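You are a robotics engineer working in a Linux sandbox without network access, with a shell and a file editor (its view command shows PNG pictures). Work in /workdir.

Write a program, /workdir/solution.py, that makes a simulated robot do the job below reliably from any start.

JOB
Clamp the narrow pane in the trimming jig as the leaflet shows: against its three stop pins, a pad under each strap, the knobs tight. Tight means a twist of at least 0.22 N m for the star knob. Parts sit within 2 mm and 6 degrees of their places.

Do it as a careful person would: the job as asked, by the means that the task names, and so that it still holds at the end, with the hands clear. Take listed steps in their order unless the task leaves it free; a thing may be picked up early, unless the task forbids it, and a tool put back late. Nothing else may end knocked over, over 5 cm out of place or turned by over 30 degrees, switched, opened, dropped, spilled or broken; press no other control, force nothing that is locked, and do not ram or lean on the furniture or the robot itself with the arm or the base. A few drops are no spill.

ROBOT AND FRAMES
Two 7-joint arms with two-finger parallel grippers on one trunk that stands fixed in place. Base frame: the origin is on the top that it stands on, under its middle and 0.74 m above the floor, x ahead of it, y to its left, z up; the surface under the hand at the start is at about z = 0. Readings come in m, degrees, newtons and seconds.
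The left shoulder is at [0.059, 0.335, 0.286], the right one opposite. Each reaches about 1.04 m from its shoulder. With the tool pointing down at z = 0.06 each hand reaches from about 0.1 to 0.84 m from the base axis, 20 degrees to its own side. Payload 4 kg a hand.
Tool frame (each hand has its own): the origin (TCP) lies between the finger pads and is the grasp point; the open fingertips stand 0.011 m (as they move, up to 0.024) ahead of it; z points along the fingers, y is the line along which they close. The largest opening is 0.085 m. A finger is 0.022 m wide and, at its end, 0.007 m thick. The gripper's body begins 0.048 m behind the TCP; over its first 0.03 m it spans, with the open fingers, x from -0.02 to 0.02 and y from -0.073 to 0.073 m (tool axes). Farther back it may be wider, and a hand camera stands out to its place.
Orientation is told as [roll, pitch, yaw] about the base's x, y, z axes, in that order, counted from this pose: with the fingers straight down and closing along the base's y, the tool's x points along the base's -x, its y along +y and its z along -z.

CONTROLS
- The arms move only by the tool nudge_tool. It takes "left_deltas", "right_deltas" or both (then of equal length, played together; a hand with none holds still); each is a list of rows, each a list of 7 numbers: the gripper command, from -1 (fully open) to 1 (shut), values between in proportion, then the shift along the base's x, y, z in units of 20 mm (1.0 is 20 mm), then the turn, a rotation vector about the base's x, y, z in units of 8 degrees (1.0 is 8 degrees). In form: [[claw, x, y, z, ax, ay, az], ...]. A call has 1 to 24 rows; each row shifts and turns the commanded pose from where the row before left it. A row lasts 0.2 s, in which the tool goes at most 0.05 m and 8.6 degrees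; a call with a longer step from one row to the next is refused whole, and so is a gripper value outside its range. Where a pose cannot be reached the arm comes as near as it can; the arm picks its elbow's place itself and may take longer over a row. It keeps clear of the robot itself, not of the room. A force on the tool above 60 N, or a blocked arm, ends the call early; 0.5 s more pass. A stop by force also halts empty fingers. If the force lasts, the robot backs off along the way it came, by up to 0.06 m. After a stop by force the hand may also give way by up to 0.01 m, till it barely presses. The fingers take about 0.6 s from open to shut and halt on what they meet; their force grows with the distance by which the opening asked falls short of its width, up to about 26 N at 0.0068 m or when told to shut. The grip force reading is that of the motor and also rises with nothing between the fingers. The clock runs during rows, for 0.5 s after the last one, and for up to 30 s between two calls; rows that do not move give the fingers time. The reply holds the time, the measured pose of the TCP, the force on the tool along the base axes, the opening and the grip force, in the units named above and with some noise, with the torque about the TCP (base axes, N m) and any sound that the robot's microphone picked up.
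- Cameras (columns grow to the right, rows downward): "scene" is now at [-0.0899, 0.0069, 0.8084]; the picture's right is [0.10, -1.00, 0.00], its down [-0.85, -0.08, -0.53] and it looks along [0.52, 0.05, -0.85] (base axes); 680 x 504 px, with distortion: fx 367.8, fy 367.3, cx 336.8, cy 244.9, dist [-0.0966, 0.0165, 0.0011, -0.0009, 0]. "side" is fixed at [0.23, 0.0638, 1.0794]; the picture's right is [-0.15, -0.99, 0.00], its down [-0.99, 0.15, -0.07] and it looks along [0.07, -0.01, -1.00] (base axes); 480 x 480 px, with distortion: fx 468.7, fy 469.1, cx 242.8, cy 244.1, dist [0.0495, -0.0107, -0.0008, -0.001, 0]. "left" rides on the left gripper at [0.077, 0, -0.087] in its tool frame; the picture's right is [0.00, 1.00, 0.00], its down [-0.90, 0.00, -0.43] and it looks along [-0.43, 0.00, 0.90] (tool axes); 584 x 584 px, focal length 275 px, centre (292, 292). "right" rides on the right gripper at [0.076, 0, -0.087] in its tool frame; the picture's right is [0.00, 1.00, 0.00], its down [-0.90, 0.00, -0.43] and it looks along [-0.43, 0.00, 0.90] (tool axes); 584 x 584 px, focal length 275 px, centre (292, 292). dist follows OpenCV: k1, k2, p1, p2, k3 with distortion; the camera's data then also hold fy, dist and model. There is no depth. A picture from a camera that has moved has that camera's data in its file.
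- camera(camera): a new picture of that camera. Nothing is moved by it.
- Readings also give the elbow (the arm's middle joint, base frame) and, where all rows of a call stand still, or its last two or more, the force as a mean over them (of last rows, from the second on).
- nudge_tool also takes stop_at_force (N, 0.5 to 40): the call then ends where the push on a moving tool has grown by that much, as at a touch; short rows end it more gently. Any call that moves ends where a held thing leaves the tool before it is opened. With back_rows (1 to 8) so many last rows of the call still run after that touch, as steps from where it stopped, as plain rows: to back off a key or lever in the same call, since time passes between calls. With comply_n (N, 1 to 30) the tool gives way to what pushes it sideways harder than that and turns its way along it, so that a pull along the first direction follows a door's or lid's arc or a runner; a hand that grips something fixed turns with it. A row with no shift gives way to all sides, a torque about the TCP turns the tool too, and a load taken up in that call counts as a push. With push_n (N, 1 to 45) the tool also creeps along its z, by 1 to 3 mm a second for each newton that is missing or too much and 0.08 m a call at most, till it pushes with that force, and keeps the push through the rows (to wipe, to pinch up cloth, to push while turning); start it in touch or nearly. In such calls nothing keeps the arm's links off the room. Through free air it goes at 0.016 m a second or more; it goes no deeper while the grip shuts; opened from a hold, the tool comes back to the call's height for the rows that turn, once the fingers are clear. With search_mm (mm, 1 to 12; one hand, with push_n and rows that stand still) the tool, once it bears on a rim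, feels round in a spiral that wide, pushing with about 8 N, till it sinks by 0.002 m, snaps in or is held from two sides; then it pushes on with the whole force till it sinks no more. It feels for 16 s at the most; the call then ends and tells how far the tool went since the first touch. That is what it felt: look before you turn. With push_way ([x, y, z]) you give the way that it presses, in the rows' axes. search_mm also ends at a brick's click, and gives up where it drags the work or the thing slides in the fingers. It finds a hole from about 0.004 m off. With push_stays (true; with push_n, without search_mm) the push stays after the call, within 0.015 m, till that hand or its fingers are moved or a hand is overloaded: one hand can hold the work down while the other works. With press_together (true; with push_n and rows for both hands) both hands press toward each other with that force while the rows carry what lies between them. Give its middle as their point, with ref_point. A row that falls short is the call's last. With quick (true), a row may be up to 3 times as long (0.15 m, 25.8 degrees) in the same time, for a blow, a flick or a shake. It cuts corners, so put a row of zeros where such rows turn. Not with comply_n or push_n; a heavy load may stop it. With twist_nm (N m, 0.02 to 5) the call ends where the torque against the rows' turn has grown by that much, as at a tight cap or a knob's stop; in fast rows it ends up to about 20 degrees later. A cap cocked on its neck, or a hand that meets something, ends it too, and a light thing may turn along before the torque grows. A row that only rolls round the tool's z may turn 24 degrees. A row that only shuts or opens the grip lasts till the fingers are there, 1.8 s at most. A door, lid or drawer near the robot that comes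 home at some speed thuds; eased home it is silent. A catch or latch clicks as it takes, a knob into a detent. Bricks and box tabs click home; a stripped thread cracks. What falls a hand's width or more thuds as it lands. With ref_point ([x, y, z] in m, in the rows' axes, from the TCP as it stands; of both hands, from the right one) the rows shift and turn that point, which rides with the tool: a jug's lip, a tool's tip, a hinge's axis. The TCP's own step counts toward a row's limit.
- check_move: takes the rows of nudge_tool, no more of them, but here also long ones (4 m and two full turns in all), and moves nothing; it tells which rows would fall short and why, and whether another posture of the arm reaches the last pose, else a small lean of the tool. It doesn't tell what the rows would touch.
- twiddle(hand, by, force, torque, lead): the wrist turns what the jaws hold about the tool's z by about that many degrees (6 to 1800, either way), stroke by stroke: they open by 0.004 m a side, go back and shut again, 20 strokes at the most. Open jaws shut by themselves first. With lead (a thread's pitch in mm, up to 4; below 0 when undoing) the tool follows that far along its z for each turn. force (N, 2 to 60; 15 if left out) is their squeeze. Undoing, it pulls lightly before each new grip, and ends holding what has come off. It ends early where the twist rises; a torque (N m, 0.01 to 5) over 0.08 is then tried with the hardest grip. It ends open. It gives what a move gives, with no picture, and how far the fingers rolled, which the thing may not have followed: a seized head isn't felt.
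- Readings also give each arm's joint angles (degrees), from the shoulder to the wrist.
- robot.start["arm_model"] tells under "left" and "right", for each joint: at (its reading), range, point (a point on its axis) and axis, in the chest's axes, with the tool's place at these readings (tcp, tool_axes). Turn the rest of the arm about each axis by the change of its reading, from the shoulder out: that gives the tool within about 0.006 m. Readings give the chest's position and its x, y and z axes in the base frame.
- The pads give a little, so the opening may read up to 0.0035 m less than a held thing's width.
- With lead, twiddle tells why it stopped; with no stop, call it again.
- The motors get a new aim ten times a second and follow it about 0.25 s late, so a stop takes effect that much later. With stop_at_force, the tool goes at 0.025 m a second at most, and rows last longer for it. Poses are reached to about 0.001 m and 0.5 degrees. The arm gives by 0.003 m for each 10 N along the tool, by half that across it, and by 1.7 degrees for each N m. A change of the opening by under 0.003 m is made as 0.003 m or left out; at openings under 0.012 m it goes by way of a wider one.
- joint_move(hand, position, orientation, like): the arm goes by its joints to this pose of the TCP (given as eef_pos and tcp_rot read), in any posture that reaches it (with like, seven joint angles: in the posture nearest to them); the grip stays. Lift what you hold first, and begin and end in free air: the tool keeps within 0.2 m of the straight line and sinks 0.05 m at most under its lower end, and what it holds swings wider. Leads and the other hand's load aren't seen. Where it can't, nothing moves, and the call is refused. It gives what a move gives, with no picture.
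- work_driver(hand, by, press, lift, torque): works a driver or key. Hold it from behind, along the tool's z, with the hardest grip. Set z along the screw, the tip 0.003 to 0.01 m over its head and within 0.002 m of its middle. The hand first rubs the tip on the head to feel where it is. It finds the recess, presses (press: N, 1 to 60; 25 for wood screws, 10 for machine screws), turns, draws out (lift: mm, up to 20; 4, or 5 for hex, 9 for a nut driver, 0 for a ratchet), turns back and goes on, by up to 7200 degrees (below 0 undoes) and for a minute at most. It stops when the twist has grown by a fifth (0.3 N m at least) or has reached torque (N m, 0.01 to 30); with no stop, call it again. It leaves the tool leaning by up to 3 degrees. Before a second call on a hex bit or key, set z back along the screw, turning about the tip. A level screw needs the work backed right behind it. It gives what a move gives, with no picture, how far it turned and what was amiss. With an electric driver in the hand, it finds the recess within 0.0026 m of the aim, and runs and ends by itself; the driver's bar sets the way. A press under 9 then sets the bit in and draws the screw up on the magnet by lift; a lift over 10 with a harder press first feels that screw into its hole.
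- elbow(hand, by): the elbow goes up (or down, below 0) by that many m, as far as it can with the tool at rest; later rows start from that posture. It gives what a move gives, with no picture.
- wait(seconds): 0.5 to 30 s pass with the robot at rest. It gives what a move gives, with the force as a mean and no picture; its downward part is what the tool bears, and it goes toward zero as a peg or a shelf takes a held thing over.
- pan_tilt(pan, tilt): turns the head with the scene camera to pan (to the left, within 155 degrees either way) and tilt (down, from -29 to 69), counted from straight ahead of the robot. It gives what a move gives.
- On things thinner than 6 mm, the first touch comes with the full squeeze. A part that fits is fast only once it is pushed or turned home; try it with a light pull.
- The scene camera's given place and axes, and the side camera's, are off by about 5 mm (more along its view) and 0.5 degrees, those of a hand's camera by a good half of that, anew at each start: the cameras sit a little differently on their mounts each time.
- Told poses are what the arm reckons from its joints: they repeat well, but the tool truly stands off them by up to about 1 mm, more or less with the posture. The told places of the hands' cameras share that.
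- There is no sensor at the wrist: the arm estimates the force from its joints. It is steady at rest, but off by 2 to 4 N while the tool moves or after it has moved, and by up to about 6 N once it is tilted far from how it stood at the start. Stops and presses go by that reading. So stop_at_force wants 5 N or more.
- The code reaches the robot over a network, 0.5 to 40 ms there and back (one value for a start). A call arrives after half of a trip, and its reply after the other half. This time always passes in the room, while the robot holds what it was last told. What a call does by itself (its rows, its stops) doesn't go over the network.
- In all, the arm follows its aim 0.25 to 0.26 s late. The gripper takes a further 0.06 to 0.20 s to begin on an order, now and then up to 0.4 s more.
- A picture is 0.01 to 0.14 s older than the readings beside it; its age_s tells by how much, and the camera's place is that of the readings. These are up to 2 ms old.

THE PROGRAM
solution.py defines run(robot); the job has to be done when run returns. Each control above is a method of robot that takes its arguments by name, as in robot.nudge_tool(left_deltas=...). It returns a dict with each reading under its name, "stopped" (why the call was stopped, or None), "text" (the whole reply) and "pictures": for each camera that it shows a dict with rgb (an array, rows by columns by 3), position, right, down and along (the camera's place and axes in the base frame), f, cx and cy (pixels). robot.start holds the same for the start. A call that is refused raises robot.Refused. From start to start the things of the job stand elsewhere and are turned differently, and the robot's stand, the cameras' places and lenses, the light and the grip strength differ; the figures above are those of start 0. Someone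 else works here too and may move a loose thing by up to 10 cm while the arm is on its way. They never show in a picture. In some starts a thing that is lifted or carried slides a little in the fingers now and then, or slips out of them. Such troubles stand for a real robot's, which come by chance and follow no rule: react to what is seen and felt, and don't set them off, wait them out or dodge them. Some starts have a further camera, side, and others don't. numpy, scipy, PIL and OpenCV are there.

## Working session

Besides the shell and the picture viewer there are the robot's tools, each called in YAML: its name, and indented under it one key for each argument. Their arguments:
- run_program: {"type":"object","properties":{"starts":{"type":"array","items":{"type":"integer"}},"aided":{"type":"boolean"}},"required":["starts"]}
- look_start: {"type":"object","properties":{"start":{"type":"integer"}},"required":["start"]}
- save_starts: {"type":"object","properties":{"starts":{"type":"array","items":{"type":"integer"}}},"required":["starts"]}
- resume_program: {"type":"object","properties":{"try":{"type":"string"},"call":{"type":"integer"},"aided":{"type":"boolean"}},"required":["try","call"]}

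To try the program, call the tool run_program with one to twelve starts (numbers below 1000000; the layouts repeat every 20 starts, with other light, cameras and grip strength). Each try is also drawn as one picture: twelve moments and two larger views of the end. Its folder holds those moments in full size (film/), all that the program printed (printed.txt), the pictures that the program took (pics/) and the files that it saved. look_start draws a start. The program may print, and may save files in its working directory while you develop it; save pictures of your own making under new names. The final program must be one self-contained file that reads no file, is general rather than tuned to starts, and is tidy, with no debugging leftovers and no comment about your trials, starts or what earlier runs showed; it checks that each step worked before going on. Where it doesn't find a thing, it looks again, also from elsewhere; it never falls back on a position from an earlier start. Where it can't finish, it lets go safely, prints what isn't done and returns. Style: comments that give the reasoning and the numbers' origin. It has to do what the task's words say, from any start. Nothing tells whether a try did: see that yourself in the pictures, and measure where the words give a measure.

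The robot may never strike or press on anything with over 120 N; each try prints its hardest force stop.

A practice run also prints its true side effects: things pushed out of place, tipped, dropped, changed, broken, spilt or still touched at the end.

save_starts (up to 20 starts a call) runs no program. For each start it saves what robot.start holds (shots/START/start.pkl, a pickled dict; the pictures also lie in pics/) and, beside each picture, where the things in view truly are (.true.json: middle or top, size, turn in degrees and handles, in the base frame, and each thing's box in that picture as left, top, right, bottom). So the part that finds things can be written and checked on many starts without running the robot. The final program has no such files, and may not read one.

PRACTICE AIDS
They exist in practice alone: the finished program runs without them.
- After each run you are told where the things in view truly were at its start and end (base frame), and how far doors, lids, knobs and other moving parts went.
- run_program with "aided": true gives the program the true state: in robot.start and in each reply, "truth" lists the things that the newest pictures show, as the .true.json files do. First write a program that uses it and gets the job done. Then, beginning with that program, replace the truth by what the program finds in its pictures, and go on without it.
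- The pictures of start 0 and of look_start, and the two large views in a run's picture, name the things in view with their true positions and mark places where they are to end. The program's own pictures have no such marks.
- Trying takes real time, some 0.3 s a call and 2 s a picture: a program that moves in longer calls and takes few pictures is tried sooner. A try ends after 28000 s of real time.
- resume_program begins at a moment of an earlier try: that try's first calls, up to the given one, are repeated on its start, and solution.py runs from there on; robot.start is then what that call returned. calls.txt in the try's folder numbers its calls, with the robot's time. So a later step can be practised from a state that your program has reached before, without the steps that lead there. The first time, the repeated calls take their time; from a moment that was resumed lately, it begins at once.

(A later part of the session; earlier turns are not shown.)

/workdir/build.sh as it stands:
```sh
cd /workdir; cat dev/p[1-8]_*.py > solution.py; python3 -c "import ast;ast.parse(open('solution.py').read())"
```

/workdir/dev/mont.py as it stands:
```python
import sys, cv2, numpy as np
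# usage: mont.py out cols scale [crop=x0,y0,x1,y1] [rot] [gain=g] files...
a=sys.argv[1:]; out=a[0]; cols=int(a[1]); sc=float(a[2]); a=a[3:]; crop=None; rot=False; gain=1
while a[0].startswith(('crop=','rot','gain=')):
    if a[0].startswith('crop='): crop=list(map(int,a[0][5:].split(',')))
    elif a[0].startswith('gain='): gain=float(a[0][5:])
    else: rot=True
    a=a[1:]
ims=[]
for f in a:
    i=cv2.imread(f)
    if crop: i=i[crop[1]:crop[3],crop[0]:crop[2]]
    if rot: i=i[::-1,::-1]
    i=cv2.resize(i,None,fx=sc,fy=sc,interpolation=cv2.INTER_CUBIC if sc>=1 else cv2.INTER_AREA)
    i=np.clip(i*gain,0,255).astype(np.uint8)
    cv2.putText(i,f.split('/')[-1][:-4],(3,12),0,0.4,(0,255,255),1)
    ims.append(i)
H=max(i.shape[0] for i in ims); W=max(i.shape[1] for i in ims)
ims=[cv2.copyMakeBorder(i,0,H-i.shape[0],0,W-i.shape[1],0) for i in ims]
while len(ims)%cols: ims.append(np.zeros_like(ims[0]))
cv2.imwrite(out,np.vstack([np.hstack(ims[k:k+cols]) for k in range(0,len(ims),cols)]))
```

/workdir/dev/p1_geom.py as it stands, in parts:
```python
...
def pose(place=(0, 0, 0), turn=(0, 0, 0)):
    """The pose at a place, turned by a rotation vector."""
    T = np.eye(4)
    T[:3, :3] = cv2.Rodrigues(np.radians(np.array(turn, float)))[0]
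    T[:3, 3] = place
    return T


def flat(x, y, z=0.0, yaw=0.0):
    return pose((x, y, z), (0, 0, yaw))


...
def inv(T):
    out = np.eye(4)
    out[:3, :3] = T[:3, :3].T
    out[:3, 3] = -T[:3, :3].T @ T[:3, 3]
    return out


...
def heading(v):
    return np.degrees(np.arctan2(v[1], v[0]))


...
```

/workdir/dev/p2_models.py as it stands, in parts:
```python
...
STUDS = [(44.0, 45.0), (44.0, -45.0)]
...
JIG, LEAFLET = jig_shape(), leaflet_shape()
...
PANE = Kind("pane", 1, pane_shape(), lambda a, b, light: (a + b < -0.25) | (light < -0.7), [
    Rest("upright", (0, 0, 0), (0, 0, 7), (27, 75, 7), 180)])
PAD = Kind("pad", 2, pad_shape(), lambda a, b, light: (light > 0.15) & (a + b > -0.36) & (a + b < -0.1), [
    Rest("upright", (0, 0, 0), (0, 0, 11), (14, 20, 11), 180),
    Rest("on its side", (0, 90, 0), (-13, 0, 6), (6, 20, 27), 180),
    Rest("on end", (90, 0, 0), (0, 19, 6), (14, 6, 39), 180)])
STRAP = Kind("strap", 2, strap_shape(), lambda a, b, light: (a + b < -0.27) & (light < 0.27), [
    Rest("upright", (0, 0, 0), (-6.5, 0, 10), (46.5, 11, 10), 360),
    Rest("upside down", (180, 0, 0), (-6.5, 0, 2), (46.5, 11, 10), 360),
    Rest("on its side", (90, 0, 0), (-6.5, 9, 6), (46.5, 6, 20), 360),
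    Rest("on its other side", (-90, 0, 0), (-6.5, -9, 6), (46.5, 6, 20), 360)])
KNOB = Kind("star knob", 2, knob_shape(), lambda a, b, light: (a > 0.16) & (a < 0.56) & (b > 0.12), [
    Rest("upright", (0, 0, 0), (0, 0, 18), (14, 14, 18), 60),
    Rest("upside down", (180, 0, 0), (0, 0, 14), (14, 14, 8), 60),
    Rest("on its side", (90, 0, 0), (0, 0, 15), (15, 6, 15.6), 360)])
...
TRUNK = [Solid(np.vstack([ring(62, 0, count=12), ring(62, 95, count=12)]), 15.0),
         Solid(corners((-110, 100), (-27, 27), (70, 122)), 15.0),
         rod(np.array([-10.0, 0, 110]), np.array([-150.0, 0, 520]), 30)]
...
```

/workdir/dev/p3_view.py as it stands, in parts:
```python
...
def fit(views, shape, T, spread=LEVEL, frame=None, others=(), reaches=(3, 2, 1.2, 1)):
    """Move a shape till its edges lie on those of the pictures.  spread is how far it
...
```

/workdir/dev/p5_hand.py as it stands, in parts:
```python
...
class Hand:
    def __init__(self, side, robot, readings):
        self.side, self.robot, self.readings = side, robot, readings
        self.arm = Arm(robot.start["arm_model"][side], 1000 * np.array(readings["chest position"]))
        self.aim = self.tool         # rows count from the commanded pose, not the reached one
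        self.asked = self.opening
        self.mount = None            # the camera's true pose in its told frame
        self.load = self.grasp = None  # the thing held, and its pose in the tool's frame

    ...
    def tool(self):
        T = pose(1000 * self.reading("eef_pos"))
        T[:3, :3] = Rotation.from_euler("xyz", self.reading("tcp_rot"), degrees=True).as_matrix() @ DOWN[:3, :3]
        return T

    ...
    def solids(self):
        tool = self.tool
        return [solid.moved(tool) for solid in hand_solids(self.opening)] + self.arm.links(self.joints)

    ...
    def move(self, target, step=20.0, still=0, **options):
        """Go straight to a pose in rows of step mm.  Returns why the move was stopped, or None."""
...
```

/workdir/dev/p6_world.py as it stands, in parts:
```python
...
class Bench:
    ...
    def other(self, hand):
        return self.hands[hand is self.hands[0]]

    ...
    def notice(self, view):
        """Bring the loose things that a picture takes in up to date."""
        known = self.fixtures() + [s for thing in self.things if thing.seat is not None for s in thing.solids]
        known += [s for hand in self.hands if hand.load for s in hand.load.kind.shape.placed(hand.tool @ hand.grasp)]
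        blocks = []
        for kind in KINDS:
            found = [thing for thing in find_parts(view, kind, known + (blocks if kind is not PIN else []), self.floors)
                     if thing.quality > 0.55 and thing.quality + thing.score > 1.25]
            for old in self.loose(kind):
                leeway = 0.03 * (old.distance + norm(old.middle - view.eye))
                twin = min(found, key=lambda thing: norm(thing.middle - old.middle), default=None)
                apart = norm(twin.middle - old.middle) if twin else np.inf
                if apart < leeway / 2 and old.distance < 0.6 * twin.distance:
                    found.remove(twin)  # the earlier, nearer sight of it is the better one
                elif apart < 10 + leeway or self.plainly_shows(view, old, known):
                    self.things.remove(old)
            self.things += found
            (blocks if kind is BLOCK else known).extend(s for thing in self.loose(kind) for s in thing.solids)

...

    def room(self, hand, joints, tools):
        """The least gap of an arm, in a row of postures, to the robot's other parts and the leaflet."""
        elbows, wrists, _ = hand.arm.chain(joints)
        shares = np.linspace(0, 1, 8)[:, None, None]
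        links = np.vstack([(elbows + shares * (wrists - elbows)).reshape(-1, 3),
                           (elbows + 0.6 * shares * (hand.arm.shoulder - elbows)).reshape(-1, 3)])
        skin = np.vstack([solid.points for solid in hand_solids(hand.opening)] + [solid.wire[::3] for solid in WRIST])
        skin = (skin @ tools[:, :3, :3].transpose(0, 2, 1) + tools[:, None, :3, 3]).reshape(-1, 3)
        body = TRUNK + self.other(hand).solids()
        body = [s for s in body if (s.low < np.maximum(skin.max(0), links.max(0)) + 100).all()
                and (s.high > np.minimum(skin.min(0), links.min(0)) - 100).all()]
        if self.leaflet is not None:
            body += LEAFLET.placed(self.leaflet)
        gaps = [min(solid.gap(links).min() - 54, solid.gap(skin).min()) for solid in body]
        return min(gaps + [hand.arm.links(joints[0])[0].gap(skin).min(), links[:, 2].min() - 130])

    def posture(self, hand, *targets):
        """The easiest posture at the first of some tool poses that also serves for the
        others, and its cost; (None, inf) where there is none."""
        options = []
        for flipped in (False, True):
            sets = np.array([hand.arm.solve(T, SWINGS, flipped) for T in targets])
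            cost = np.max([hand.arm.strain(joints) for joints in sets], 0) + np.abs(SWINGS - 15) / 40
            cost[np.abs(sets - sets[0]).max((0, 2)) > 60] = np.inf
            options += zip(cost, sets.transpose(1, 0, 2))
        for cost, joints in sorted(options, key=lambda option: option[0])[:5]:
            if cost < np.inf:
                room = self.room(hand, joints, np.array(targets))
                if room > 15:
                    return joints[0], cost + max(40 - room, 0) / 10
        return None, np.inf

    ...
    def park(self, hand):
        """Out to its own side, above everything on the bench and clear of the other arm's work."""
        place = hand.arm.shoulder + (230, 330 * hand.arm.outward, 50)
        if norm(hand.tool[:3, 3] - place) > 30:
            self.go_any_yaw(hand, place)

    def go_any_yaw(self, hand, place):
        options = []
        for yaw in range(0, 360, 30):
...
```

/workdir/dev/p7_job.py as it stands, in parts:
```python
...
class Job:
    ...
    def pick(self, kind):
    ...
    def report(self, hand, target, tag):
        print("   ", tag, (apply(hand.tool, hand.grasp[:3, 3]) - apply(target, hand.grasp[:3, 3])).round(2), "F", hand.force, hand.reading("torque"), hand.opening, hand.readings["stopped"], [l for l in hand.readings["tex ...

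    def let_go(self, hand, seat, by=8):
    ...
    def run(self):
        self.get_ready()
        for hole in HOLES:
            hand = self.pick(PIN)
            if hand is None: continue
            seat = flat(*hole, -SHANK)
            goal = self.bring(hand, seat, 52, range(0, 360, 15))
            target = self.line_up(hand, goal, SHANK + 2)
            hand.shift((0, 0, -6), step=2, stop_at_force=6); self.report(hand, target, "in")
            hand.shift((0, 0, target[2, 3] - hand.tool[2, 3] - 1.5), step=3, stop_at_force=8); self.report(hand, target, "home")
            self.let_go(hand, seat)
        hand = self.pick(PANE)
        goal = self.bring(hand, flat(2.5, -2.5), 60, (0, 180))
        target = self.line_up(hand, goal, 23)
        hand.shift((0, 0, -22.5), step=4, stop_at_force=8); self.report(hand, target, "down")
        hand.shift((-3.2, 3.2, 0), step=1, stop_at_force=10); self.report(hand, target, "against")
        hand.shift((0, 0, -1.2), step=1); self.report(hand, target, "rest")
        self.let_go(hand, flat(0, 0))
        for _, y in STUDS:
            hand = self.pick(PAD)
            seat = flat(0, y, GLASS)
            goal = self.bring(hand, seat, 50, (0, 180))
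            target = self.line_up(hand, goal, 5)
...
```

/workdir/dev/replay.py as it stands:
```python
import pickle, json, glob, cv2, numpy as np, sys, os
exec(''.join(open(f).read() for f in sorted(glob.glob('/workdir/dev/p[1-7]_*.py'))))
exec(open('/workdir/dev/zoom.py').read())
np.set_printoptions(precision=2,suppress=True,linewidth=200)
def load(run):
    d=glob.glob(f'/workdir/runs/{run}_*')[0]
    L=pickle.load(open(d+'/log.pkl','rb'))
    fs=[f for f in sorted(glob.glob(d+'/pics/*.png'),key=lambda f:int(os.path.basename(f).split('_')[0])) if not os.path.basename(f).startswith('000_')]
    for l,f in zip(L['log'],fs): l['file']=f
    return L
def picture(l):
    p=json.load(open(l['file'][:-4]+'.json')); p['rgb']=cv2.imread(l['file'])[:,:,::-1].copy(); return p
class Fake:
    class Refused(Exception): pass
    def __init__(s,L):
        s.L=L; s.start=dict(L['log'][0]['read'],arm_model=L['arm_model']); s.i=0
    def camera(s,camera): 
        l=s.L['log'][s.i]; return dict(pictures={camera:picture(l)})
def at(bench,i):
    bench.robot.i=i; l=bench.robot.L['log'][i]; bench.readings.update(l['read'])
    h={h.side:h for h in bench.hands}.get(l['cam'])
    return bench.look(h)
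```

```bash
cd /workdir; python3 - <<'E'
s=open('dev/p6_world.py').read()
s=s.replace("def room(self, hand, joints, tools):","def room(self, hand, joints, tools, parked=False):")
s=s.replace("body = TRUNK + self.other(hand).solids()","body = TRUNK + (self.other(hand).parked if parked and self.other(hand).parked else self.other(hand).solids())")
s=s.replace("room = self.room(hand, joints, np.array(targets))","room = self.room(hand, joints, np.array(targets), True)")
s=s.replace("""            self.go_any_yaw(hand, place)

""","""            self.go_any_yaw(hand, place)
        hand.parked = hand.solids()

""")
open('dev/p6_world.py','w').write(s)
s=open('dev/p5_hand.py').read()
s=s.replace("        self.mount = None ","        self.parked = None\n        self.mount = None ")
open('dev/p5_hand.py','w').write(s)
s=open('dev/p7_job.py').read()
s=s.replace('''self.report(hand, target, "home")
            self.let_go(hand, seat)
        hand = self.pick(PANE)''','''self.report(hand, target, "home")
            if hand.tool[2, 3] - target[2, 3] > 3:
                hand.move(hand.aim, still=2, push_n=10, search_mm=3); self.report(hand, target, "search")
            self.let_go(hand, seat)
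        hand = self.pick(PANE)''')
s=s.replace('''self.report(hand, target, "home")
            self.let_go(hand, seat)
        for stud in STUDS:
            hand = self.pick(KNOB)''','''self.report(hand, target, "home")
            if hand.tool[2, 3] - target[2, 3] > 3:
                hand.move(hand.aim, still=2, push_n=10, search_mm=3); self.report(hand, target, "search")
            self.let_go(hand, seat)
        for stud in STUDS:
            hand = self.pick(KNOB)''')
open('dev/p7_job.py','w').write(s)
s=open('dev/p6_world.py').read()
s=s.replace("thing.quality > 0.55 and","thing.quality > 0.5 and")
open('dev/p6_world.py','w').write(s)
E
sh build.sh
```

```text
(no output)
```

run_program:
  starts: [3]

```text
start 3: the program crashed; ended at 711 s after 338 calls; force stops 0; side effects: none; picture: runs/006_start3/film.png
truly, at the start (base frame, m): stop pin middle [0.333, 0.309, 0.017], turned 121.0 degrees; stop pin middle [0.581, 0.191, 0.017], turned 97.0 degrees; stop pin middle [0.508, 0.125, 0.017], turned -28.0 degrees; narrow framed pane middle [0.267, 0.246, 0.005], turned -88.0 degrees; plywood pad middle [0.203, -0.042, 0.006], turned 37.0 degrees; short clamp strap middle [0.436, -0.19, 0.006], turned 101.0 degrees; plywood pad middle [0.209, -0.186, 0.006], turned -93.0 degrees; short clamp strap middle [0.321, -0.273, 0.006], turned -40.0 degrees; star knob middle [0.179, -0.321, 0.011], turned 1.0 degrees; star knob middle [0.452, -0.336, 0.011], turned -145.0 degrees; leaflet middle [0.678, -0.124, 0.133], turned -81.0 degrees; pin block middle [0.405, 0.27, 0.01], turned -90.0 degrees; tape measure middle [0.725, -0.48, 0.033], turned -115.0 degrees
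truly, at the end (base frame, m): stop pin middle [0.355, 0.085, 0.023], turned 122.0 degrees; stop pin middle [0.611, 0.154, 0.009], turned 39.0 degrees; stop pin middle [0.318, 0.05, 0.023], turned -56.0 degrees; narrow framed pane middle [0.355, -0.001, 0.025], turned -90.0 degrees; plywood pad middle [0.356, 0.043, 0.034], turned 90.0 degrees; short clamp strap middle [0.406, 0.044, 0.046], turned 90.0 degrees; plywood pad middle [0.356, -0.047, 0.034], turned -90.0 degrees; short clamp strap middle [0.392, -0.045, 0.046], turned -90.0 degrees; star knob middle [0.179, -0.321, 0.011], turned 1.0 degrees; star knob middle [0.399, 0.045, 0.063], turned -16.0 degrees; pin block middle [0.405, 0.27, 0.01], turned -90.0 degrees; leaflet middle [0.678, -0.124, 0.133], turned -81.0 degrees
0.08] 50.8 None ['hardest press of base, trunk or arm so far: 40 N', 'stops so far: 1', 'fingers rolled: 720.0', 'strokes: 5']
[  65.2   41.1   28.9   94.1  -25.4   50.2 -116.2]
      [pic 71 call 326]
    twiddle [ 1.11  1.08 -8.26] F [-0.3  0.6 -1.4] [-0.16  0.03 -0.06] 50.8 None ['hardest press of base, trunk or arm so far: 40 N', 'stops so far: 1', 'fingers rolled: 720.0', 'strokes: 5']
[  65.4   41.2   29.    94.3  -25.6   49.8 -116.1]
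      [pic 72 call 328]
    twiddle [ 1.33  1.27 -8.46] F [-0.6  0.4 -0.2] [-0.02 -0.02 -0.03] 50.8 the twist at the wrist rose to the torque asked for ['hardest press of base, trunk or arm so far: 40 N', 'stops so far: 1', 'fingers rolled: 263.0', 'strokes: 4', 'stopped: the twist at the wrist rose to the torque asked for']
[ 53.4  39.3   9.5  93.3  -8.9  47.  -49.5]
      [pic 73 call 330]
    twiddle [ 1.15  1.3  -8.36] F [ 0.1 -0.5 -0.6] [ 0.09  0.2  -0.02] 50.8 the twist at the wrist rose to the torque asked for ['hardest press of base, trunk or arm so far: 40 N', 'stops so far: 1', 'fingers rolled: 1.0', 'strokes: 2', 'stopped: the twist at the wrist rose to the torque asked for']
[ 53.8  39.3  10.   93.2  -9.2  47.1 -51.4]
      [pic 74 call 332]
    twiddle [ 0.91  1.31 -8.36] F [ 0.7  0.7 -0.6] [-0.13  0.21 -0.02] 51.2 the twist at the wrist rose to the torque asked for ['hardest press of base, trunk or arm so far: 40 N', 'stops so far: 1', 'fingers rolled: 1.0', 'strokes: 2', 'stopped: the twist at the wrist rose to the torque asked for']
[ 53.9  39.4  10.1  93.2  -9.3  47.2 -52.2]
      [pic 75 call 334]
      [pic 76 call 338]
      jig [-0.32  0.42  0.3 ] 0.02 0.83
   seated star knob [ 3.08 -0.16  7.36] -17.6 0.6
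real 486 cpu 29
Traceback (most recent call last):
  File "solution.py", line 1442, in run
    try: _run(rec)
         ~~~~^^^^^
  File "solution.py", line 1420, in run
    Job(robot).run()
    ~~~~~~~~~~~~~~^^
  File "solution.py", line 1404, in run
    hand = self.pick(KNOB)
  File "solution.py", line 1282, in pick
    hand, grasp, width, joints = self.plan_pick(thing)
                                 ~~~~~~~~~~~~~~^^^^^^^
  File "solution.py", line 1274, in plan_pick
    raise Trouble(f"no hand can get at the {thing.kind.name}")
<run_path>.Trouble: no hand can get at the star knob
```

```bash
cd /workdir; grep -v "hop" runs/006_start3/printed.txt | cut -c1-260 | sed -n '22,400p' | grep -v "settle"
```

```text
    stop pin upright [334. 310.  24.] 0.78 0.92
    stop pin upright [510. 125.  24.] 0.61 0.91
    stop pin upright [584. 191.  24.] 0.61 0.92
    star knob upright [ 181. -324.   18.] 1.0 0.82
    star knob upright [ 457. -341.   18.] 0.96 0.73
    pad upright [ 211. -189.   11.] 1.0 0.78
    pad upright [204. -44.  11.] 1.0 0.79
    strap upright [ 324. -276.   10.] 0.85 0.89
    strap upright [ 440. -193.   10.] 0.74 0.79
      [pic 9 call 63]
   seen stop pin upright [332.7 308.8  24. ] -0.0 0.92
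      [pic 10 call 65]
   two views [0.08 0.06 0.25] 0.92
   down None
   gripped 18.1 38.0 [-1.2 -0.2  1.6]
      [pic 11 call 69]
      load [-0.88  0.62  1.1 ] [ 0.    0.99 -0.01] 0.82 18.1
      [pic 12 call 71]
      load [ 0.62  0.18 -0.34] [ 0.04 -0.29 -0.01] 0.9 18.1
      [pic 13 call 75]
      load [ 0.31 -0.29 -0.21] [ 0.12 -1.07  0.01] 0.89 18.1
      [pic 14 call 77]
      load [-0.53  0.04  0.73] [ 0.1   0.74 -0.  ] 0.87 18.1
      jig [-0.15  0.87  0.09] 0.03 0.87
    in [-0.53  0.18  9.1 ] F [ 0.8  0.2 -0.2] [0.11 0.01 0.07] 18.1 None []
    home [-0.53  0.38 -1.  ] F [0.  0.6 0.9] [-0.01  0.03 -0.04] 18.1 None []
      [pic 15 call 89]
      jig [-0.15  0.92  0.25] 0.04 0.9
   seated stop pin [-0.4   0.24 -1.17] 0.1 0.97
      [pic 16 call 100]
   seen stop pin upright [581.2 189.8  24. ] -0.0 0.96
      [pic 17 call 102]
   two views [0.05 0.11 0.26] 0.08
      [pic 18 call 105]
    star knob upright [ 181. -324.   18.] 1.0 0.82
    star knob upright [ 457. -341.   18.] 0.96 0.73
    pad upright [ 211. -189.   11.] 1.0 0.78
    pad upright [204. -44.  11.] 1.0 0.79
    strap upright [ 324. -276.   10.] 0.85 0.89
    strap upright [ 440. -193.   10.] 0.74 0.79
    pin block upright [404. 269.  19.] 0.84 0.77
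    pane upright [266. 245.   7.] 1.0 0.74
    stop pin upright [354.  84.  29.] 0.89 0.92
    stop pin on its side [607. 158.   9.] 0.89 0.82
    stop pin upright [508. 123.  24.] 0.71 0.95
      [pic 19 call 108]
   seen stop pin upright [507.5 124.1  24. ] -0.0 0.95
      [pic 20 call 110]
   two views [ 0.11 -0.3   0.73] 0.95
   down None
   gripped 17.6 37.4 [-0.8 -0.9  0.6]
      [pic 21 call 114]
      load [-0.77  0.51  1.22] [-0.03  0.73  0.01] 0.78 17.6
      [pic 22 call 116]
      load [-0.1  -0.1   0.13] [ 0.09 -0.26  0.  ] 0.84 17.6
      [pic 23 call 120]
      load [ 0.22 -0.1   0.65] [ 0.14 -0.17  0.  ] 0.85 17.6
      [pic 24 call 122]
      load [-0.52  0.29 -0.01] [ 0.01  1.59 -0.01] 0.84 17.6
      jig [0.08 0.37 0.26] 0.27 0.83
    in [-0.13  0.07  9.81] F [-1.7  1.  -0.6] [ 0.07 -0.25  0.15] 17.6 None []
    home [ 0.25  0.55 -0.89] F [-1.7  1.3  1.1] [ 0.21 -0.29  0.12] 17.6 None []
      [pic 25 call 129]
      jig [0.23 0.33 0.09] 0.27 0.87
   seated stop pin [ 0.53  0.05 -0.71] -30.0 0.97
      [pic 26 call 141]
   seen pane upright [266.4 245.4   7. ] 2.4 0.87
      [pic 27 call 143]
   two views [ 0.11 -0.23 -0.6 ] 0.78
   down None
   gripped 54.0 38.2 [ 0.5 -0.5 -1.4]
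      [pic 28 call 148]
      load [-0.13 -0.03  0.15] [-0.06  0.19  0.01] 0.68 54.0
      [pic 29 call 150]
      load [-0.17 -0.06 -0.32] [-0.04 -0.06  0.  ] 0.74 54.0
      [pic 30 call 154]
      load [-0.16  0.01  0.12] [-0.02 -0.1  -0.06] 0.76 54.0
      [pic 31 call 156]
      load [ 0.08  0.02 -0.16] [-0.02  0.06 -0.03] 0.75 54.0
      jig [-0.24  0.37  0.32] 0.03 0.8
    down [-0.45 -0.12  0.59] F [-1.3  0.5  0.3] [ 0.    0.04 -0.02] 54.0 None []
    against [-2.95  2.78  0.29] F [ 0.6  0.1 -1.7] [ 0.08  0.16 -0.02] 54.0 None []
    rest [-2.95  2.98 -0.51] F [ 0.4  1.6 -1.8] [-0.02  0.1  -0.04] 54.0 None []
      [pic 32 call 167]
      jig [-0.17  0.46  0.21] 0.05 0.87
   seated pane [-0.45  0.67 -0.59] -0.1 0.81
      [pic 33 call 179]
   seen pad upright [202.1 -43.4  11. ] 127.4 0.89
      [pic 34 call 181]
   two views [0.08 0.1  0.19] 0.87
   down None
   gripped 27.900000000000002 37.6 [-0.9 -0.1  1.3]
      [pic 35 call 185]
      load [-0.43  0.35  0.68] [ 0.   -0.34 -0.13] 0.79 27.900000000000002
      [pic 36 call 187]
      load [ 0.3  -0.1   0.62] [ 0.07 -2.   -0.09] 0.65 27.900000000000002
      [pic 37 call 191]
      load [ 0.38 -0.44 -0.61] [ 0.03  0.37 -0.17] 0.82 27.900000000000002
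      [pic 38 call 193]
      load [-0.45 -0.41 -0.08] [0.04 1.55 0.01] 0.89 27.900000000000002
      jig [ 0.27 -0.18  0.08] 0.25 0.85
    down [ 0.34 -0.81  0.92] F [-1.5 -1.   0.2] [ 0.14 -0.27  0.01] 27.900000000000002 stopped in row 4 (left hand): the force on the tool changed by as much as was asked; the commanded pose now lies on the row's line, as far along as the tool got ["stopped in
      [pic 39 call 199]
      jig [ 0.07 -0.19 -0.02] 0.24 0.88
   seated pad [0.23 0.39 1.11] 179.9 0.96
      [pic 40 call 203]
   seen pad upright [ 208.8 -187.1   11. ] -2.2 0.9
      [pic 41 call 205]
   two views [ 0.19  0.22 -0.25] 0.88
   down None
   gripped 27.900000000000002 37.6 [-1.8  0.2 -0.3]
      [pic 42 call 211]
      load [-0.24  0.32  0.51] [-0.04 -0.45  0.04] 0.81 27.900000000000002
      [pic 43 call 213]
      load [-0.38 -0.06  0.19] [-0.03  0.43 -0.23] 0.66 27.900000000000002
      [pic 44 call 217]
      load [ 0.52  0.4  -0.65] [-0.16 -0.61 -0.21] 0.77 27.900000000000002
      [pic 45 call 219]
      load [0.24 0.19 0.12] [-0.05  0.23 -0.  ] 0.75 27.900000000000002
      jig [-0.18  0.25  0.07] 0.19 0.91
    down [ 0.42 -0.17  0.52] F [-0.7  0.3  1. ] [-0.13 -0.25  0.  ] 27.900000000000002 stopped in row 4 (left hand): the force on the tool changed by as much as was asked; the commanded pose now lies on the row's line, as far along as the tool got ["stopped in
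      [pic 46 call 228]
      jig [-0.25  0.33  0.12] 0.23 0.92
   seated pad [0.5  0.11 0.52] 0.1 0.92
      [pic 47 call 232]
   seen strap upside down [ 320.9 -274.    10. ] 50.1 0.87
      [pic 48 call 234]
   two views [-0.79 -0.88  2.21] 0.12
      [pic 49 call 237]
    stop pin upright [354.  84.  29.] 0.89 0.92
    stop pin on its side [607. 158.   9.] 0.78 0.67
    stop pin upright [319.  49.  29.] 0.89 0.95
    pin block upright [404. 269.  19.] 0.72 0.85
    pane upright [354.  -0.  27.] 0.95 0.87
    pad upright [355.  44.  39.] 0.95 0.89
    pad upright [355. -46.  39.] 1.0 0.9
    star knob upright [ 452. -336.   18.] 0.94 0.88
    strap upside down [ 321. -274.   10.] 0.96 0.87
    strap upright [ 435. -192.   10.] 0.85 0.87
    star knob upright [ 177. -322.   18.] 0.71 0.82
      [pic 50 call 241]
   seen strap upright [ 423.3 -198.8   10. ] 11.1 0.63
      [pic 51 call 243]
   two views [ 0.04 -0.    0.3 ] 0.61
   down None
   gripped 22.1 37.7 [-0.5 -1.   1.2]
      [pic 52 call 247]
      load [-0.08 -0.55 -0.16] [-0.04 -4.74 -0.28] 0.53 22.1
      [pic 53 call 249]
      load [ 0.3   0.16 -0.43] [0.   0.2  0.17] 0.5 22.1
      [pic 54 call 253]
      load [-0.11 -0.13 -0.11] [-0.01  0.11  0.24] 0.49 22.1
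      [pic 55 call 255]
      load [-0.26 -0.23 -0.53] [ 0.02 -0.07  0.04] 0.5 22.1
      jig [ 0.45 -0.33  0.1 ] 0.24 0.88
    on [ 0.28 -0.15 22.17] F [-0.8 -0.7 -2. ] [ 0.03 -0.2   0.06] 22.1 None ['hardest press of base, trunk or arm so far: 40 N', 'stops so far: 1']
    home [ 0.71 -0.7   5.37] F [-1.5 -1.  -1.4] [ 0.11 -0.17  0.01] 22.1 stopped in row 6 (left hand): the force on the tool changed by as much as was asked; the commanded pose now lies on the row's line, as far along as the tool got ['hardest press of base, t
    search [ 0.48 -1.14  2.19] F [-2.2  1.3  1.4] [-0.08 -0.28 -0.05] 22.1 stopped in row 3 (left hand): it sank and bears again, or is held from two sides; the commanded pose is now the measured one ['the left tool went since the first touch: [-0.0004, -0.000
      [pic 56 call 264]
      jig [ 0.18 -0.27 -0.02] 0.25 0.89
   seated strap [-0.05 -0.69  2.3 ] 0.0 0.48
      [pic 57 call 268]
   seen strap upright [ 320.7 -273.6   10. ] 50.0 0.81
      [pic 58 call 270]
   two views [ 0.17 -0.19 -0.26] 0.75
   down None
   gripped 22.1 37.2 [-0.1 -1.5  0.4]
      [pic 59 call 274]
      load [-0.04 -0.23 -0.35] [ 0.03  0.16 -0.11] 0.85 22.1
      [pic 60 call 276]
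      load [-0.04  0.38 -0.12] [-0.02 -0.1   0.09] 0.87 22.1
      [pic 61 call 280]
      load [-1.04 -0.74  0.43] [-0.04  0.07  0.04] 0.83 22.1
      [pic 62 call 282]
      load [ 0.55  0.13 -0.28] [-0.    0.05 -0.05] 0.84 22.1
      jig [-0.35 -0.09 -0.09] 0.25 0.87
    on [ 0.47  0.21 22.24] F [ 0.  -0.2 -0.8] [-0.02  0.    0.06] 22.1 None ['hardest press of base, trunk or arm so far: 40 N', 'stops so far: 1']
    home [0.32 0.16 0.95] F [-0.7 -1.4  5.3] [ 0.35 -0.03  0.03] 22.1 None ['hardest press of base, trunk or arm so far: 40 N', 'stops so far: 1']
      [pic 63 call 293]
      jig [-0.3  -0.06 -0.15] 0.23 0.85
   seated strap [-0.52  0.29  1.15] -0.3 0.77
      [pic 64 call 303]
   seen star knob upright [ 451.1 -336.6   18. ] 35.5 0.85
      [pic 65 call 305]
   two views [0.23 0.13 0.24] 0.84
   down None
   gripped 34.4 37.4 [ 0.2 -0.5  0.3]
      [pic 66 call 309]
      load [ 0.2   0.14 -0.62] [-0.12 -0.33  0.13] 0.9 34.4
      [pic 67 call 311]
      load [-0.53  0.19  0.43] [-0.11 -0.69  0.13] 0.93 34.4
      [pic 68 call 316]
      load [ 0.44 -0.21 -0.57] [-0.06 -0.77  0.15] 0.89 34.4
      [pic 69 call 318]
      load [ 0.17 -0.48  0.01] [-0.08  0.57  0.  ] 0.9 34.4
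      jig [-0.4   0.34  0.28] 0.08 0.81
    on [-0.45 -0.02 -4.77] F [-0.5  0.6 -0.1] [-0.13  0.07  0.  ] 34.4 None ['hardest press of base, trunk or arm so far: 40 N', 'stops so far: 1']
    twiddle [ 0.94  1.04 -6.06] F [ 0.2  0.1 -0.8] [ 0.01 -0.03  0.02] 50.8 None ['hardest press of base, trunk or arm so far: 40 N', 'stops so far: 1', 'fingers rolled: 720.0', 'strokes: 5']
[  63.5   40.6   26.1   93.9  -23.2   49.6 -117.5]
      [pic 70 call 324]
    twiddle [ 1.2   0.38 -7.06] F [-0.6  0.8  0. ] [-0.12  0.03  0.08] 50.8 None ['hardest press of base, trunk or arm so far: 40 N', 'stops so far: 1', 'fingers rolled: 720.0', 'strokes: 5']
[  65.2   41.1   28.9   94.1  -25.4   50.2 -116.2]
      [pic 71 call 326]
    twiddle [ 1.11  1.08 -8.26] F [-0.3  0.6 -1.4] [-0.16  0.03 -0.06] 50.8 None ['hardest press of base, trunk or arm so far: 40 N', 'stops so far: 1', 'fingers rolled: 720.0', 'strokes: 5']
[  65.4   41.2   29.    94.3  -25.6   49.8 -116.1]
      [pic 72 call 328]
    twiddle [ 1.33  1.27 -8.46] F [-0.6  0.4 -0.2] [-0.02 -0.02 -0.03] 50.8 the twist at the wrist rose to the torque asked for ['hardest press of base, trunk or arm so far: 40 N', 'stops so far: 1', 'fingers rolled: 263.0', 'strokes: 4', 'stopped: the twist a
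[ 53.4  39.3   9.5  93.3  -8.9  47.  -49.5]
      [pic 73 call 330]
    twiddle [ 1.15  1.3  -8.36] F [ 0.1 -0.5 -0.6] [ 0.09  0.2  -0.02] 50.8 the twist at the wrist rose to the torque asked for ['hardest press of base, trunk or arm so far: 40 N', 'stops so far: 1', 'fingers rolled: 1.0', 'strokes: 2', 'stopped: the twist at 
[ 53.8  39.3  10.   93.2  -9.2  47.1 -51.4]
      [pic 74 call 332]
    twiddle [ 0.91  1.31 -8.36] F [ 0.7  0.7 -0.6] [-0.13  0.21 -0.02] 51.2 the twist at the wrist rose to the torque asked for ['hardest press of base, trunk or arm so far: 40 N', 'stops so far: 1', 'fingers rolled: 1.0', 'strokes: 2', 'stopped: the twist at 
[ 53.9  39.4  10.1  93.2  -9.3  47.2 -52.2]
      [pic 75 call 334]
      [pic 76 call 338]
      jig [-0.32  0.42  0.3 ] 0.02 0.83
   seated star knob [ 3.08 -0.16  7.36] -17.6 0.6
real 486 cpu 29
Traceback (most recent call last):
  File "solution.py", line 1442, in run
    try: _run(rec)
         ~~~~^^^^^
  File "solution.py", line 1420, in run
    Job(robot).run()
    ~~~~~~~~~~~~~~^^
  File "solution.py", line 1404, in run
    hand = self.pick(KNOB)
  File "solution.py", line 1282, in pick
    hand, grasp, width, joints = self.plan_pick(thing)
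                                 ~~~~~~~~~~~~~~^^^^^^^
  File "solution.py", line 1274, in plan_pick
    raise Trouble(f"no hand can get at the {thing.kind.name}")
<run_path>.Trouble: no hand can get at the star knob
```

View /workdir/runs/006_start3/film.png

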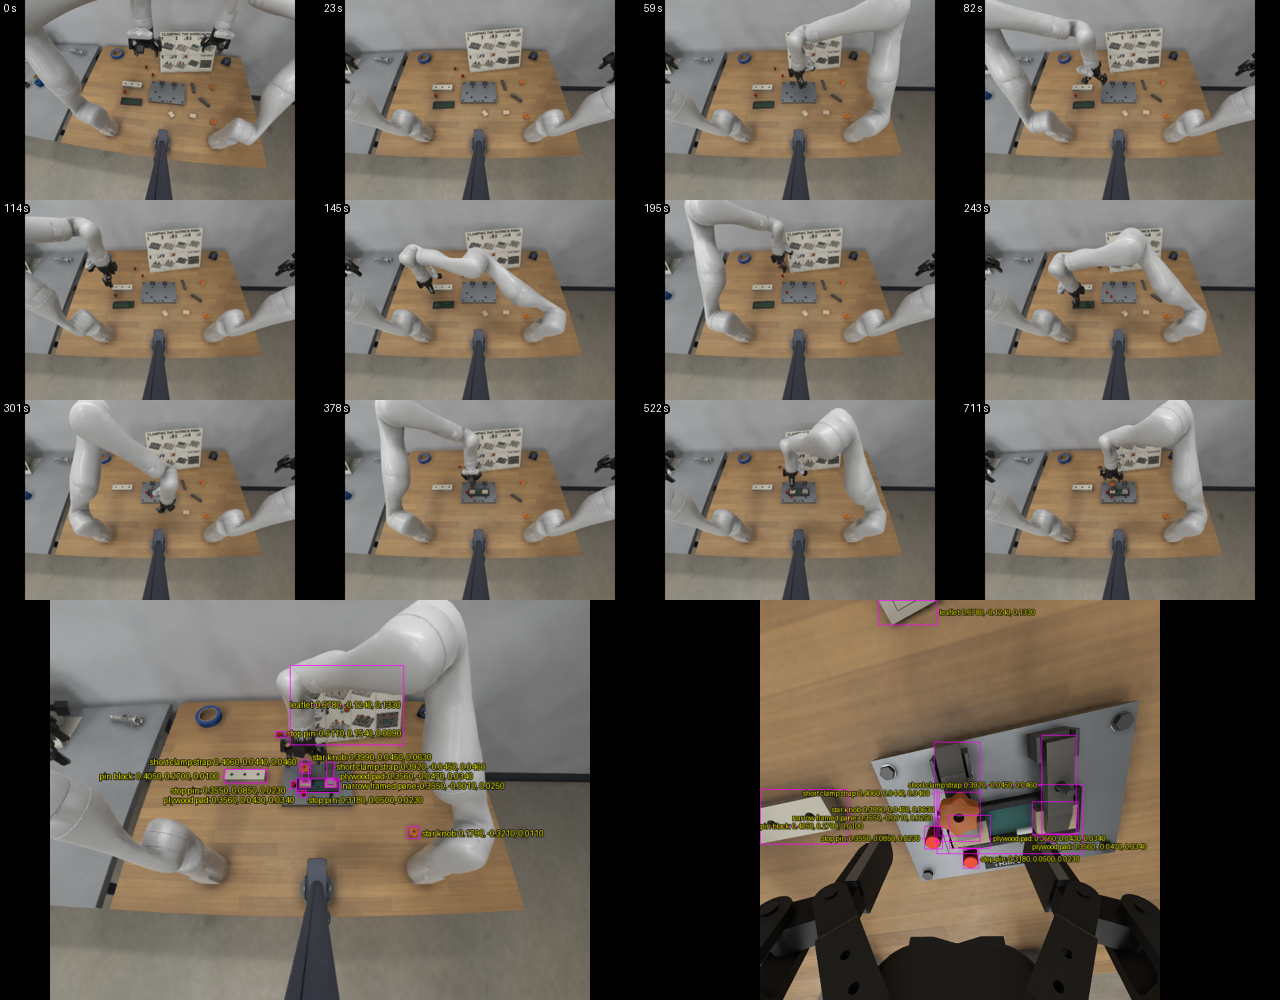

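```bash
cd /workdir; sed -n '/pic 38 call/,/pic 52 call/p' runs/006_start3/printed.txt | cut -c1-600; sed -n '190,250p' runs/006_start3/calls.txt | tr '\n' ';'; grep search runs/006_start3/printed.txt
```

```text
      [pic 38 call 193]
      load [-0.45 -0.41 -0.08] [0.04 1.55 0.01] 0.89 27.900000000000002
      jig [ 0.27 -0.18  0.08] 0.25 0.85
      settle [ 0.76 -0.55 -3.72] [-1.38 -0.13 -0.09]
      settle [-0.24  0.01 -0.32] [-0.48 -0.14  0.01]
    down [ 0.34 -0.81  0.92] F [-1.5 -1.   0.2] [ 0.14 -0.27  0.01] 27.900000000000002 stopped in row 4 (left hand): the force on the tool changed by as much as was asked; the commanded pose now lies on the row's line, as far along as the tool got ["stopped in row 4 (left hand): the force on the tool changed by as much as was asked; the commanded pose now lies on the row's line, as far along as the tool got"]
      [pic 39 call 199]
      jig [ 0.07 -0.19 -0.02] 0.24 0.88
   seated pad [0.23 0.39 1.11] 179.9 0.96
      hop [283. -73. 115.] [ 55.  34.  -9.  99.   7.  48. -67.] off [-1.  0. -2.  0.  1. -0. -1.] [ 0.5 -0.4 -0.6] 317.0
      hop [ 211. -189.  109.] [ 62.  44. -21.  82.  17.  57.   5.] off [-0.  0. -0. -0.  1. -0. -0.] [-0.4 -0.4  0. ] 321.3
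      [pic 40 call 203]
   seen pad upright [ 208.8 -187.1   11. ] -2.2 0.9
      [pic 41 call 205]
   two views [ 0.19  0.22 -0.25] 0.88
   down None
      settle [ 0.49 -0.36  0.1 ] [-0.19  0.21 -0.04]
      settle [-0.71  0.44  0.3 ] [-0.19  0.21 -0.14]
      settle [ 0.39  0.14 -0.6 ] [-0.19  0.21 -0.14]
   gripped 27.900000000000002 37.6 [-1.8  0.2 -0.3]
      [pic 42 call 211]
      load [-0.24  0.32  0.51] [-0.04 -0.45  0.04] 0.81 27.900000000000002
      [pic 43 call 213]
      load [-0.38 -0.06  0.19] [-0.03  0.43 -0.23] 0.66 27.900000000000002
      hop [ 282. -117.   97.] [ 50.  41. -23.  92.  19.  51.  12.] off [ 0.  0.  1. -0. -1. -0.  1.] [ 0.  -0.1  0.6] 333.3
      hop [355. -47. 108.] [ 37.  38. -24.  96.  19.  50.  21.] off [ 0.  0.  0. -0.  0. -0.  0.] [-0.4  0.2  0.4] 334.6
      [pic 44 call 217]
      load [ 0.52  0.4  -0.65] [-0.16 -0.61 -0.21] 0.77 27.900000000000002
      [pic 45 call 219]
      load [0.24 0.19 0.12] [-0.05  0.23 -0.  ] 0.75 27.900000000000002
      jig [-0.18  0.25  0.07] 0.19 0.91
      settle [-0.35  0.53 -3.92] [ 0.4  -0.18 -0.06]
      settle [ 0.95  0.47 -0.22] [-0.1  -0.18 -0.06]
      settle [-0.25  0.17 -0.12] [-0.1  -0.18 -0.06]
      settle [-0.02 -0.33  0.08] [-0.1   0.32 -0.07]
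      settle [-0.12 -0.23  0.08] [-0.1   0.32 -0.07]
    down [ 0.42 -0.17  0.52] F [-0.7  0.3  1. ] [-0.13 -0.25  0.  ] 27.900000000000002 stopped in row 4 (left hand): the force on the tool changed by as much as was asked; the commanded pose now lies on the row's line, as far along as the tool got ["stopped in row 4 (left hand): the force on the tool changed by as much as was asked; the commanded pose now lies on the row's line, as far along as the tool got"]
      [pic 46 call 228]
      jig [-0.25  0.33  0.12] 0.23 0.92
   seated pad [0.5  0.11 0.52] 0.1 0.92
      hop [ 340. -158.  113.] [ 49.  46. -21.  77.  17.  60.  39.] off [-0.  1. -0. -0.  0.  0. -0.] [-0.6  0.1 -0.3] 348.4
      hop [ 324. -270.  106.] [ 60.  59. -17.  49.  15.  74.  56.] off [-0.  0. -0. -0.  0.  0. -0.] [ 0.3 -0.5 -0.2] 350.5
      [pic 47 call 232]
   seen strap upside down [ 320.9 -274.    10. ] 50.1 0.87
      [pic 48 call 234]
   two views [-0.79 -0.88  2.21] 0.12
      [pic 49 call 237]
    stop pin upright [354.  84.  29.] 0.89 0.92
    stop pin on its side [607. 158.   9.] 0.78 0.67
    stop pin upright [319.  49.  29.] 0.89 0.95
    pin block upright [404. 269.  19.] 0.72 0.85
    pane upright [354.  -0.  27.] 0.95 0.87
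    pad upright [355.  44.  39.] 0.95 0.89
    pad upright [355. -46.  39.] 1.0 0.9
    star knob upright [ 452. -336.   18.] 0.94 0.88
    strap upside down [ 321. -274.   10.] 0.96 0.87
    strap upright [ 435. -192.   10.] 0.85 0.87
    star knob upright [ 177. -322.   18.] 0.71 0.82
      hop [ 420. -200.  143.] [ 13.  67. -56.  65.   3.  60. 112.] off [ 1.  1.  0. -1.  1. -0.  0.] [ 0.5 -0.1  0.4] 362.9
      hop [ 430. -192.  106.] [ 48.  56. -18.  55.  16.  71. 106.] off [-1.  1. -1. -1.  1.  0. -0.] [ 0.4 -0.4  0.4] 365.2
      [pic 50 call 241]
   seen strap upright [ 423.3 -198.8   10. ] 11.1 0.63
      [pic 51 call 243]
   two views [ 0.04 -0.    0.3 ] 0.61
   down None
      settle [ 0.32 -0.28  0.75] [-0.08 -0.12  0.07]
   gripped 22.1 37.7 [-0.5 -1.   1.2]
      [pic 52 call 247]
190 304.5 s nudge_tool;191 304.5 s camera;192 306.2 s nudge_tool;193 306.2 s camera;194 307.2 s nudge_tool;195 308.6 s nudge_tool;196 309.7 s nudge_tool;197 311.4 s nudge_tool;198 312.5 s nudge_tool;199 312.5 s camera;200 317.0 s joint_move;201 321.3 s joint_move;202 322.0 s nudge_tool;203 322.1 s camera;204 324.8 s nudge_tool;205 324.8 s camera;206 326.4 s nudge_tool;207 327.3 s nudge_tool;208 328.2 s nudge_tool;209 329.3 s nudge_tool;210 330.2 s nudge_tool;211 330.2 s camera;212 332.0 s nudge_tool;213 332.0 s camera;214 333.3 s joint_move;215 334.6 s joint_move;216 335.5 s nudge_tool;217 335.5 s camera;218 337.2 s nudge_tool;219 337.3 s camera;220 338.2 s nudge_tool;221 339.1 s nudge_tool;222 340.0 s nudge_tool;223 340.9 s nudge_tool;224 342.5 s nudge_tool;225 343.9 s nudge_tool;226 345.6 s nudge_tool;227 346.7 s nudge_tool;228 346.7 s camera;229 348.4 s joint_move;230 350.5 s joint_move;231 351.2 s nudge_tool;232 351.2 s camera;233 357.7 s nudge_tool;234 357.7 s camera;235 358.9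 s nudge_tool;236 360.2 s nudge_tool;237 360.2 s camera;238 362.9 s joint_move;239 365.2 s joint_move;240 365.9 s nudge_tool;241 366.0 s camera;242 369.0 s nudge_tool;243 369.0 s camera;244 370.5 s nudge_tool;245 371.6 s nudge_tool;246 372.5 s nudge_tool;247 372.6 s camera;248 374.3 s nudge_tool;249 374.3 s camera;250 375.9 s joint_move;    search [ 0.48 -1.14  2.19] F [-2.2  1.3  1.4] [-0.08 -0.28 -0.05] 22.1 stopped in row 3 (left hand): it sank and bears again, or is held from two sides; the commanded pose is now the measured one ['the left tool went since the first touch: [-0.0004, -0.0004, -0.0026]', 'hardest press of base, trunk or arm so far: 40 N', 'stops so far: 1', 'stopped in row 3 (left hand): it sank and bears again, or is held from two sides; the commanded pose is now the measured one']
```

```bash
cd /workdir; cat dev/zoom.py; cat > /tmp/t.py <<'E'
exec(open('/workdir/dev/replay.py').read())
L=load('006'); job=Job(Fake(L)); b=job.bench
import re
txt=open('/workdir/runs/006_start3/printed.txt').read()
for h in b.hands:
    m=re.search(r'cal %s \[(.*?)\]'%h.side,txt); x=np.array(m.group(1).split(),float); h.mount=pose(x[:3],x[3:6])
b.jig=flat(354.6,-1,20,0.1)
for i in (32,38,39,45,46,55,56,62,63,69,70,75,76):
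    v=at(b,i)
    J,q=fit([v],JIG,b.jig,(2,2,0.3,0,0,0.4))
    out=[]
    for kind,seat in ((PANE,flat(0,0)),(PAD,flat(0,45,7)),(PAD,flat(0,-45,7)),(STRAP,flat(44,-45,19))):
        T,q=fit([v],kind.shape,J@seat,(3,3,0.5,0,0,5))
        D=inv(J@seat)@T
        out.append('%s %s %.1f q%.2f'%(kind.name,D[:3,3].round(1),heading(D[:,0]),q))
    print(i,L['log'][i]['cam'],os.path.basename(L['log'][i]['file']),J[:3,3],' | '.join(out))
E
python3 /tmp/t.py
```

```text
import cv2, numpy as np
def zoom(rgb,cx,cy,half,sc,gain=1.6,lab=''):
    x0,y0=int(cx-half),int(cy-half)
    big=cv2.copyMakeBorder(rgb,200,200,200,200,0)
    i=big[y0+200:y0+200+2*half,x0+200:x0+200+2*half]
    i=cv2.resize(i,None,fx=sc,fy=sc,interpolation=cv2.INTER_CUBIC)
    i=np.clip(255*(i*float(gain)/255)**0.8,0,255).astype('u1')
    i=np.ascontiguousarray(i[::-1,::-1]); cv2.putText(i,lab,(3,12),0,0.45,(255,255,0)); return i
def grid(ims,cols):
    H=max(i.shape[0] for i in ims); W=max(i.shape[1] for i in ims)
    ims=[cv2.copyMakeBorder(i,0,H-i.shape[0],0,W-i.shape[1],0) for i in ims]
    while len(ims)%cols: ims.append(np.zeros_like(ims[0]))
    return np.vstack([np.hstack(ims[k:k+cols]) for k in range(0,len(ims),cols)])
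32 right 198_right.png [354.58  -0.81  20.21] pane [-0.4  0.7 -0.6] -0.1 q0.81 | pad [ 0.  -0.6 -0.1] 1.1 q0.20 | pad [ 2.6 -0.9  0.1] -0.0 q0.44 | strap [-0.2  0.8  0. ] 1.3 q0.30
38 left 226_left.png [355.01  -1.45  20.08] pane [-0.5 -0.4 -0.2] -0.1 q0.56 | pad [-0.1  1.6  0. ] 0.3 q0.35 | pad [ 2.   1.1 -0.1] 3.3 q0.15 | strap [ 2.4 -0.  -0. ] -1.2 q0.03
39 left 232_left.png [354.82  -1.46  19.98] pane [-0.5  0.6 -0.4] -0.0 q0.83 | pad [ 0.3 -0.   0.4] -0.0 q0.95 | pad [2.8 0.8 0. ] 1.0 q0.41 | strap [ 0.6 -0.9 -0. ] 1.0 q0.24
45 left 254_left.png [354.56  -1.04  20.07] pane [-0.5  0.8 -0.4] -0.0 q0.81 | pad [0.3 1.  0.2] 0.3 q0.90 | pad [ 1.3 -1.7 -0. ] -0.7 q0.37 | strap [ 0.  -0.7 -0.3] -0.6 q0.27
46 left 263_left.png [354.48  -0.96  20.08] pane [-0.3  0.7 -0.4] -0.1 q0.86 | pad [0.5 0.8 0.4] 0.2 q0.86 | pad [0.5 0.2 0.3] 0.2 q0.88 | strap [-0.2 -0.  -0.1] 0.3 q0.31
55 left 292_left.png [355.18  -1.59  20.1 ] pane [-0.2  0.7 -0.5] -0.1 q0.79 | pad [0.5 0.1 0.3] -0.1 q0.68 | pad [ 0.4 -0.3  0.8] 0.3 q0.76 | strap [-0.1  0.7 -0.2] -0.6 q0.21
56 left 302_left.png [354.91  -1.54  19.97] pane [ 0.3 -0.7 -0.5] 0.0 q0.80 | pad [ 1.3 -1.3  0.4] -0.1 q0.63 | pad [ 1.2 -1.6  0.7] 0.3 q0.81 | strap [-1.   0.4  0.1] -0.6 q0.29
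62 left 321_left.png [354.39  -1.37  19.89] pane [ 0.3 -0.8 -0.3] -0.0 q0.68 | pad [ 1.1 -0.9  0.5] -0.4 q0.66 | pad [-0.3 -1.4  0.4] 0.5 q0.55 | strap [ 1.4 -0.6  0.1] 3.3 q0.16
63 left 332_left.png [354.44  -1.32  19.86] pane [ 0.3 -0.9 -0.3] 0.0 q0.75 | pad [ 1.2 -1.   0.4] -0.2 q0.73 | pad [ 1.5 -1.5  0.5] -0.1 q0.66 | strap [-0.3  0.3  0.5] -0.3 q0.72
69 right 359_right.png [354.34  -0.94  20.29] pane [ 0.4 -0.8 -0.2] -0.2 q0.49 | pad [ 0.9 -1.7  0.4] -0.2 q0.76 | pad [-0.4 -0.6  0. ] -0.1 q0.10 | strap [-0.5 -0.2  0.3] -0.3 q0.71
70 right 366_right.png [354.58  -0.81  20.34] pane [ 0.3 -0.9 -0.6] 0.0 q0.65 | pad [ 0.9 -1.   0.3] 0.5 q0.71 | pad [ 1.1 -1.5  0.7] 0.0 q0.77 | strap [-0.4  0.2  0.7] 0.1 q0.75
75 right 379_right.png [354.65  -0.74  20.2 ] pane [ 0.2 -0.5 -0.5] 0.3 q0.52 | pad [ 0.7 -1.4  0.3] 0.3 q0.66 | pad [ 0.6 -1.6  0.6] -0.4 q0.62 | strap [-0.5  0.1  0.7] -0.1 q0.78
76 right 383_right.png [354.42  -0.87  20.33] pane [ 0.1 -0.6 -0.5] -0.1 q0.60 | pad [ 0.7 -1.5  0.3] 0.9 q0.57 | pad [ 0.5 -1.8  0.4] -0.2 q0.69 | strap [-0.6  0.   0.4] 0.0 q0.76
```

```bash
cd /workdir; ls pics runs/002_start0/pics runs/003_start0/pics runs/002_start0 runs/003_start0 | tr '\n' ' '; ls /tmp/*.png
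```

```text
pics: m1.png m2.png sc0.png sc1.png sc2.png sc3.png sc4.png  runs/002_start0: calls.txt film film.png pics printed.txt solution.py  runs/002_start0/pics: 000_left.json 000_left.png 000_right.json 000_right.png 000_scene.json 000_scene.png 000_side.json 000_side.png 003_right.json 003_right.png 006_right.json 006_right.png 008_right.json 008_right.png 010_right.json 010_right.png 012_right.json 012_right.png 015_right.json 015_right.png 017_right.json 017_right.png 019_right.json 019_right.png 021_right.json 021_right.png 024_right.json 024_right.png 026_right.json 026_right.png 028_right.json 028_right.png 031_right.json 031_right.png 033_right.json 033_right.png 036_left.json 036_left.png 038_left.json 038_left.png  runs/003_start0: calls.txt film film.png log.pkl pics printed.txt solution.py  runs/003_start0/pics: 000_left.json 000_left.png 000_right.json 000_right.png 000_scene.json 000_scene.png 000_side.json 000_side.png 020_right.json 020_right.png 022_right.json 022_right.png 024_right.json 024_right.png 027_right.json 027_right.png 029_right.json 029_right.png 031_right.json 031_right.png 033_right.json 033_right.png 035_right.json 035_right.png 037_right.json 037_right.png 040_right.json 040_right.png 042_right.json 042_right.png 044_right.json 044_right.png 047_right.json 047_right.png 049_right.json 049_right.png 051_right.json 051_right.png 056_right.json 056_right.png 060_right.json 060_right.png 062_right.json 062_right.png 065_right.json 065_right.png 068_right.json 068_right.png 070_right.json 070_right.png 074_right.json 074_right.png 076_right.json 076_right.png 079_right.json 079_right.png 081_right.json 081_right.png 083_right.json 083_right.png 086_right.json 086_right.png 088_right.json 088_right.png 090_right.json 090_right.png 095_left.json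 095_left.png 099_left.json 099_left.png 102_left.json 102_left.png 104_left.json 104_left.png 108_left.json 108_left.png 112_right.json 112_right.png 114_right.json 114_right.png 117_right.json 117_right.png /tmp/m.png
```

```bash
cd /workdir; python3 dev/mont.py /tmp/m.png 4 0.55 runs/002_start0/pics/0[0-3][1-9]_*.png runs/002_start0/pics/010_right.png
```

```text
(no output)
```

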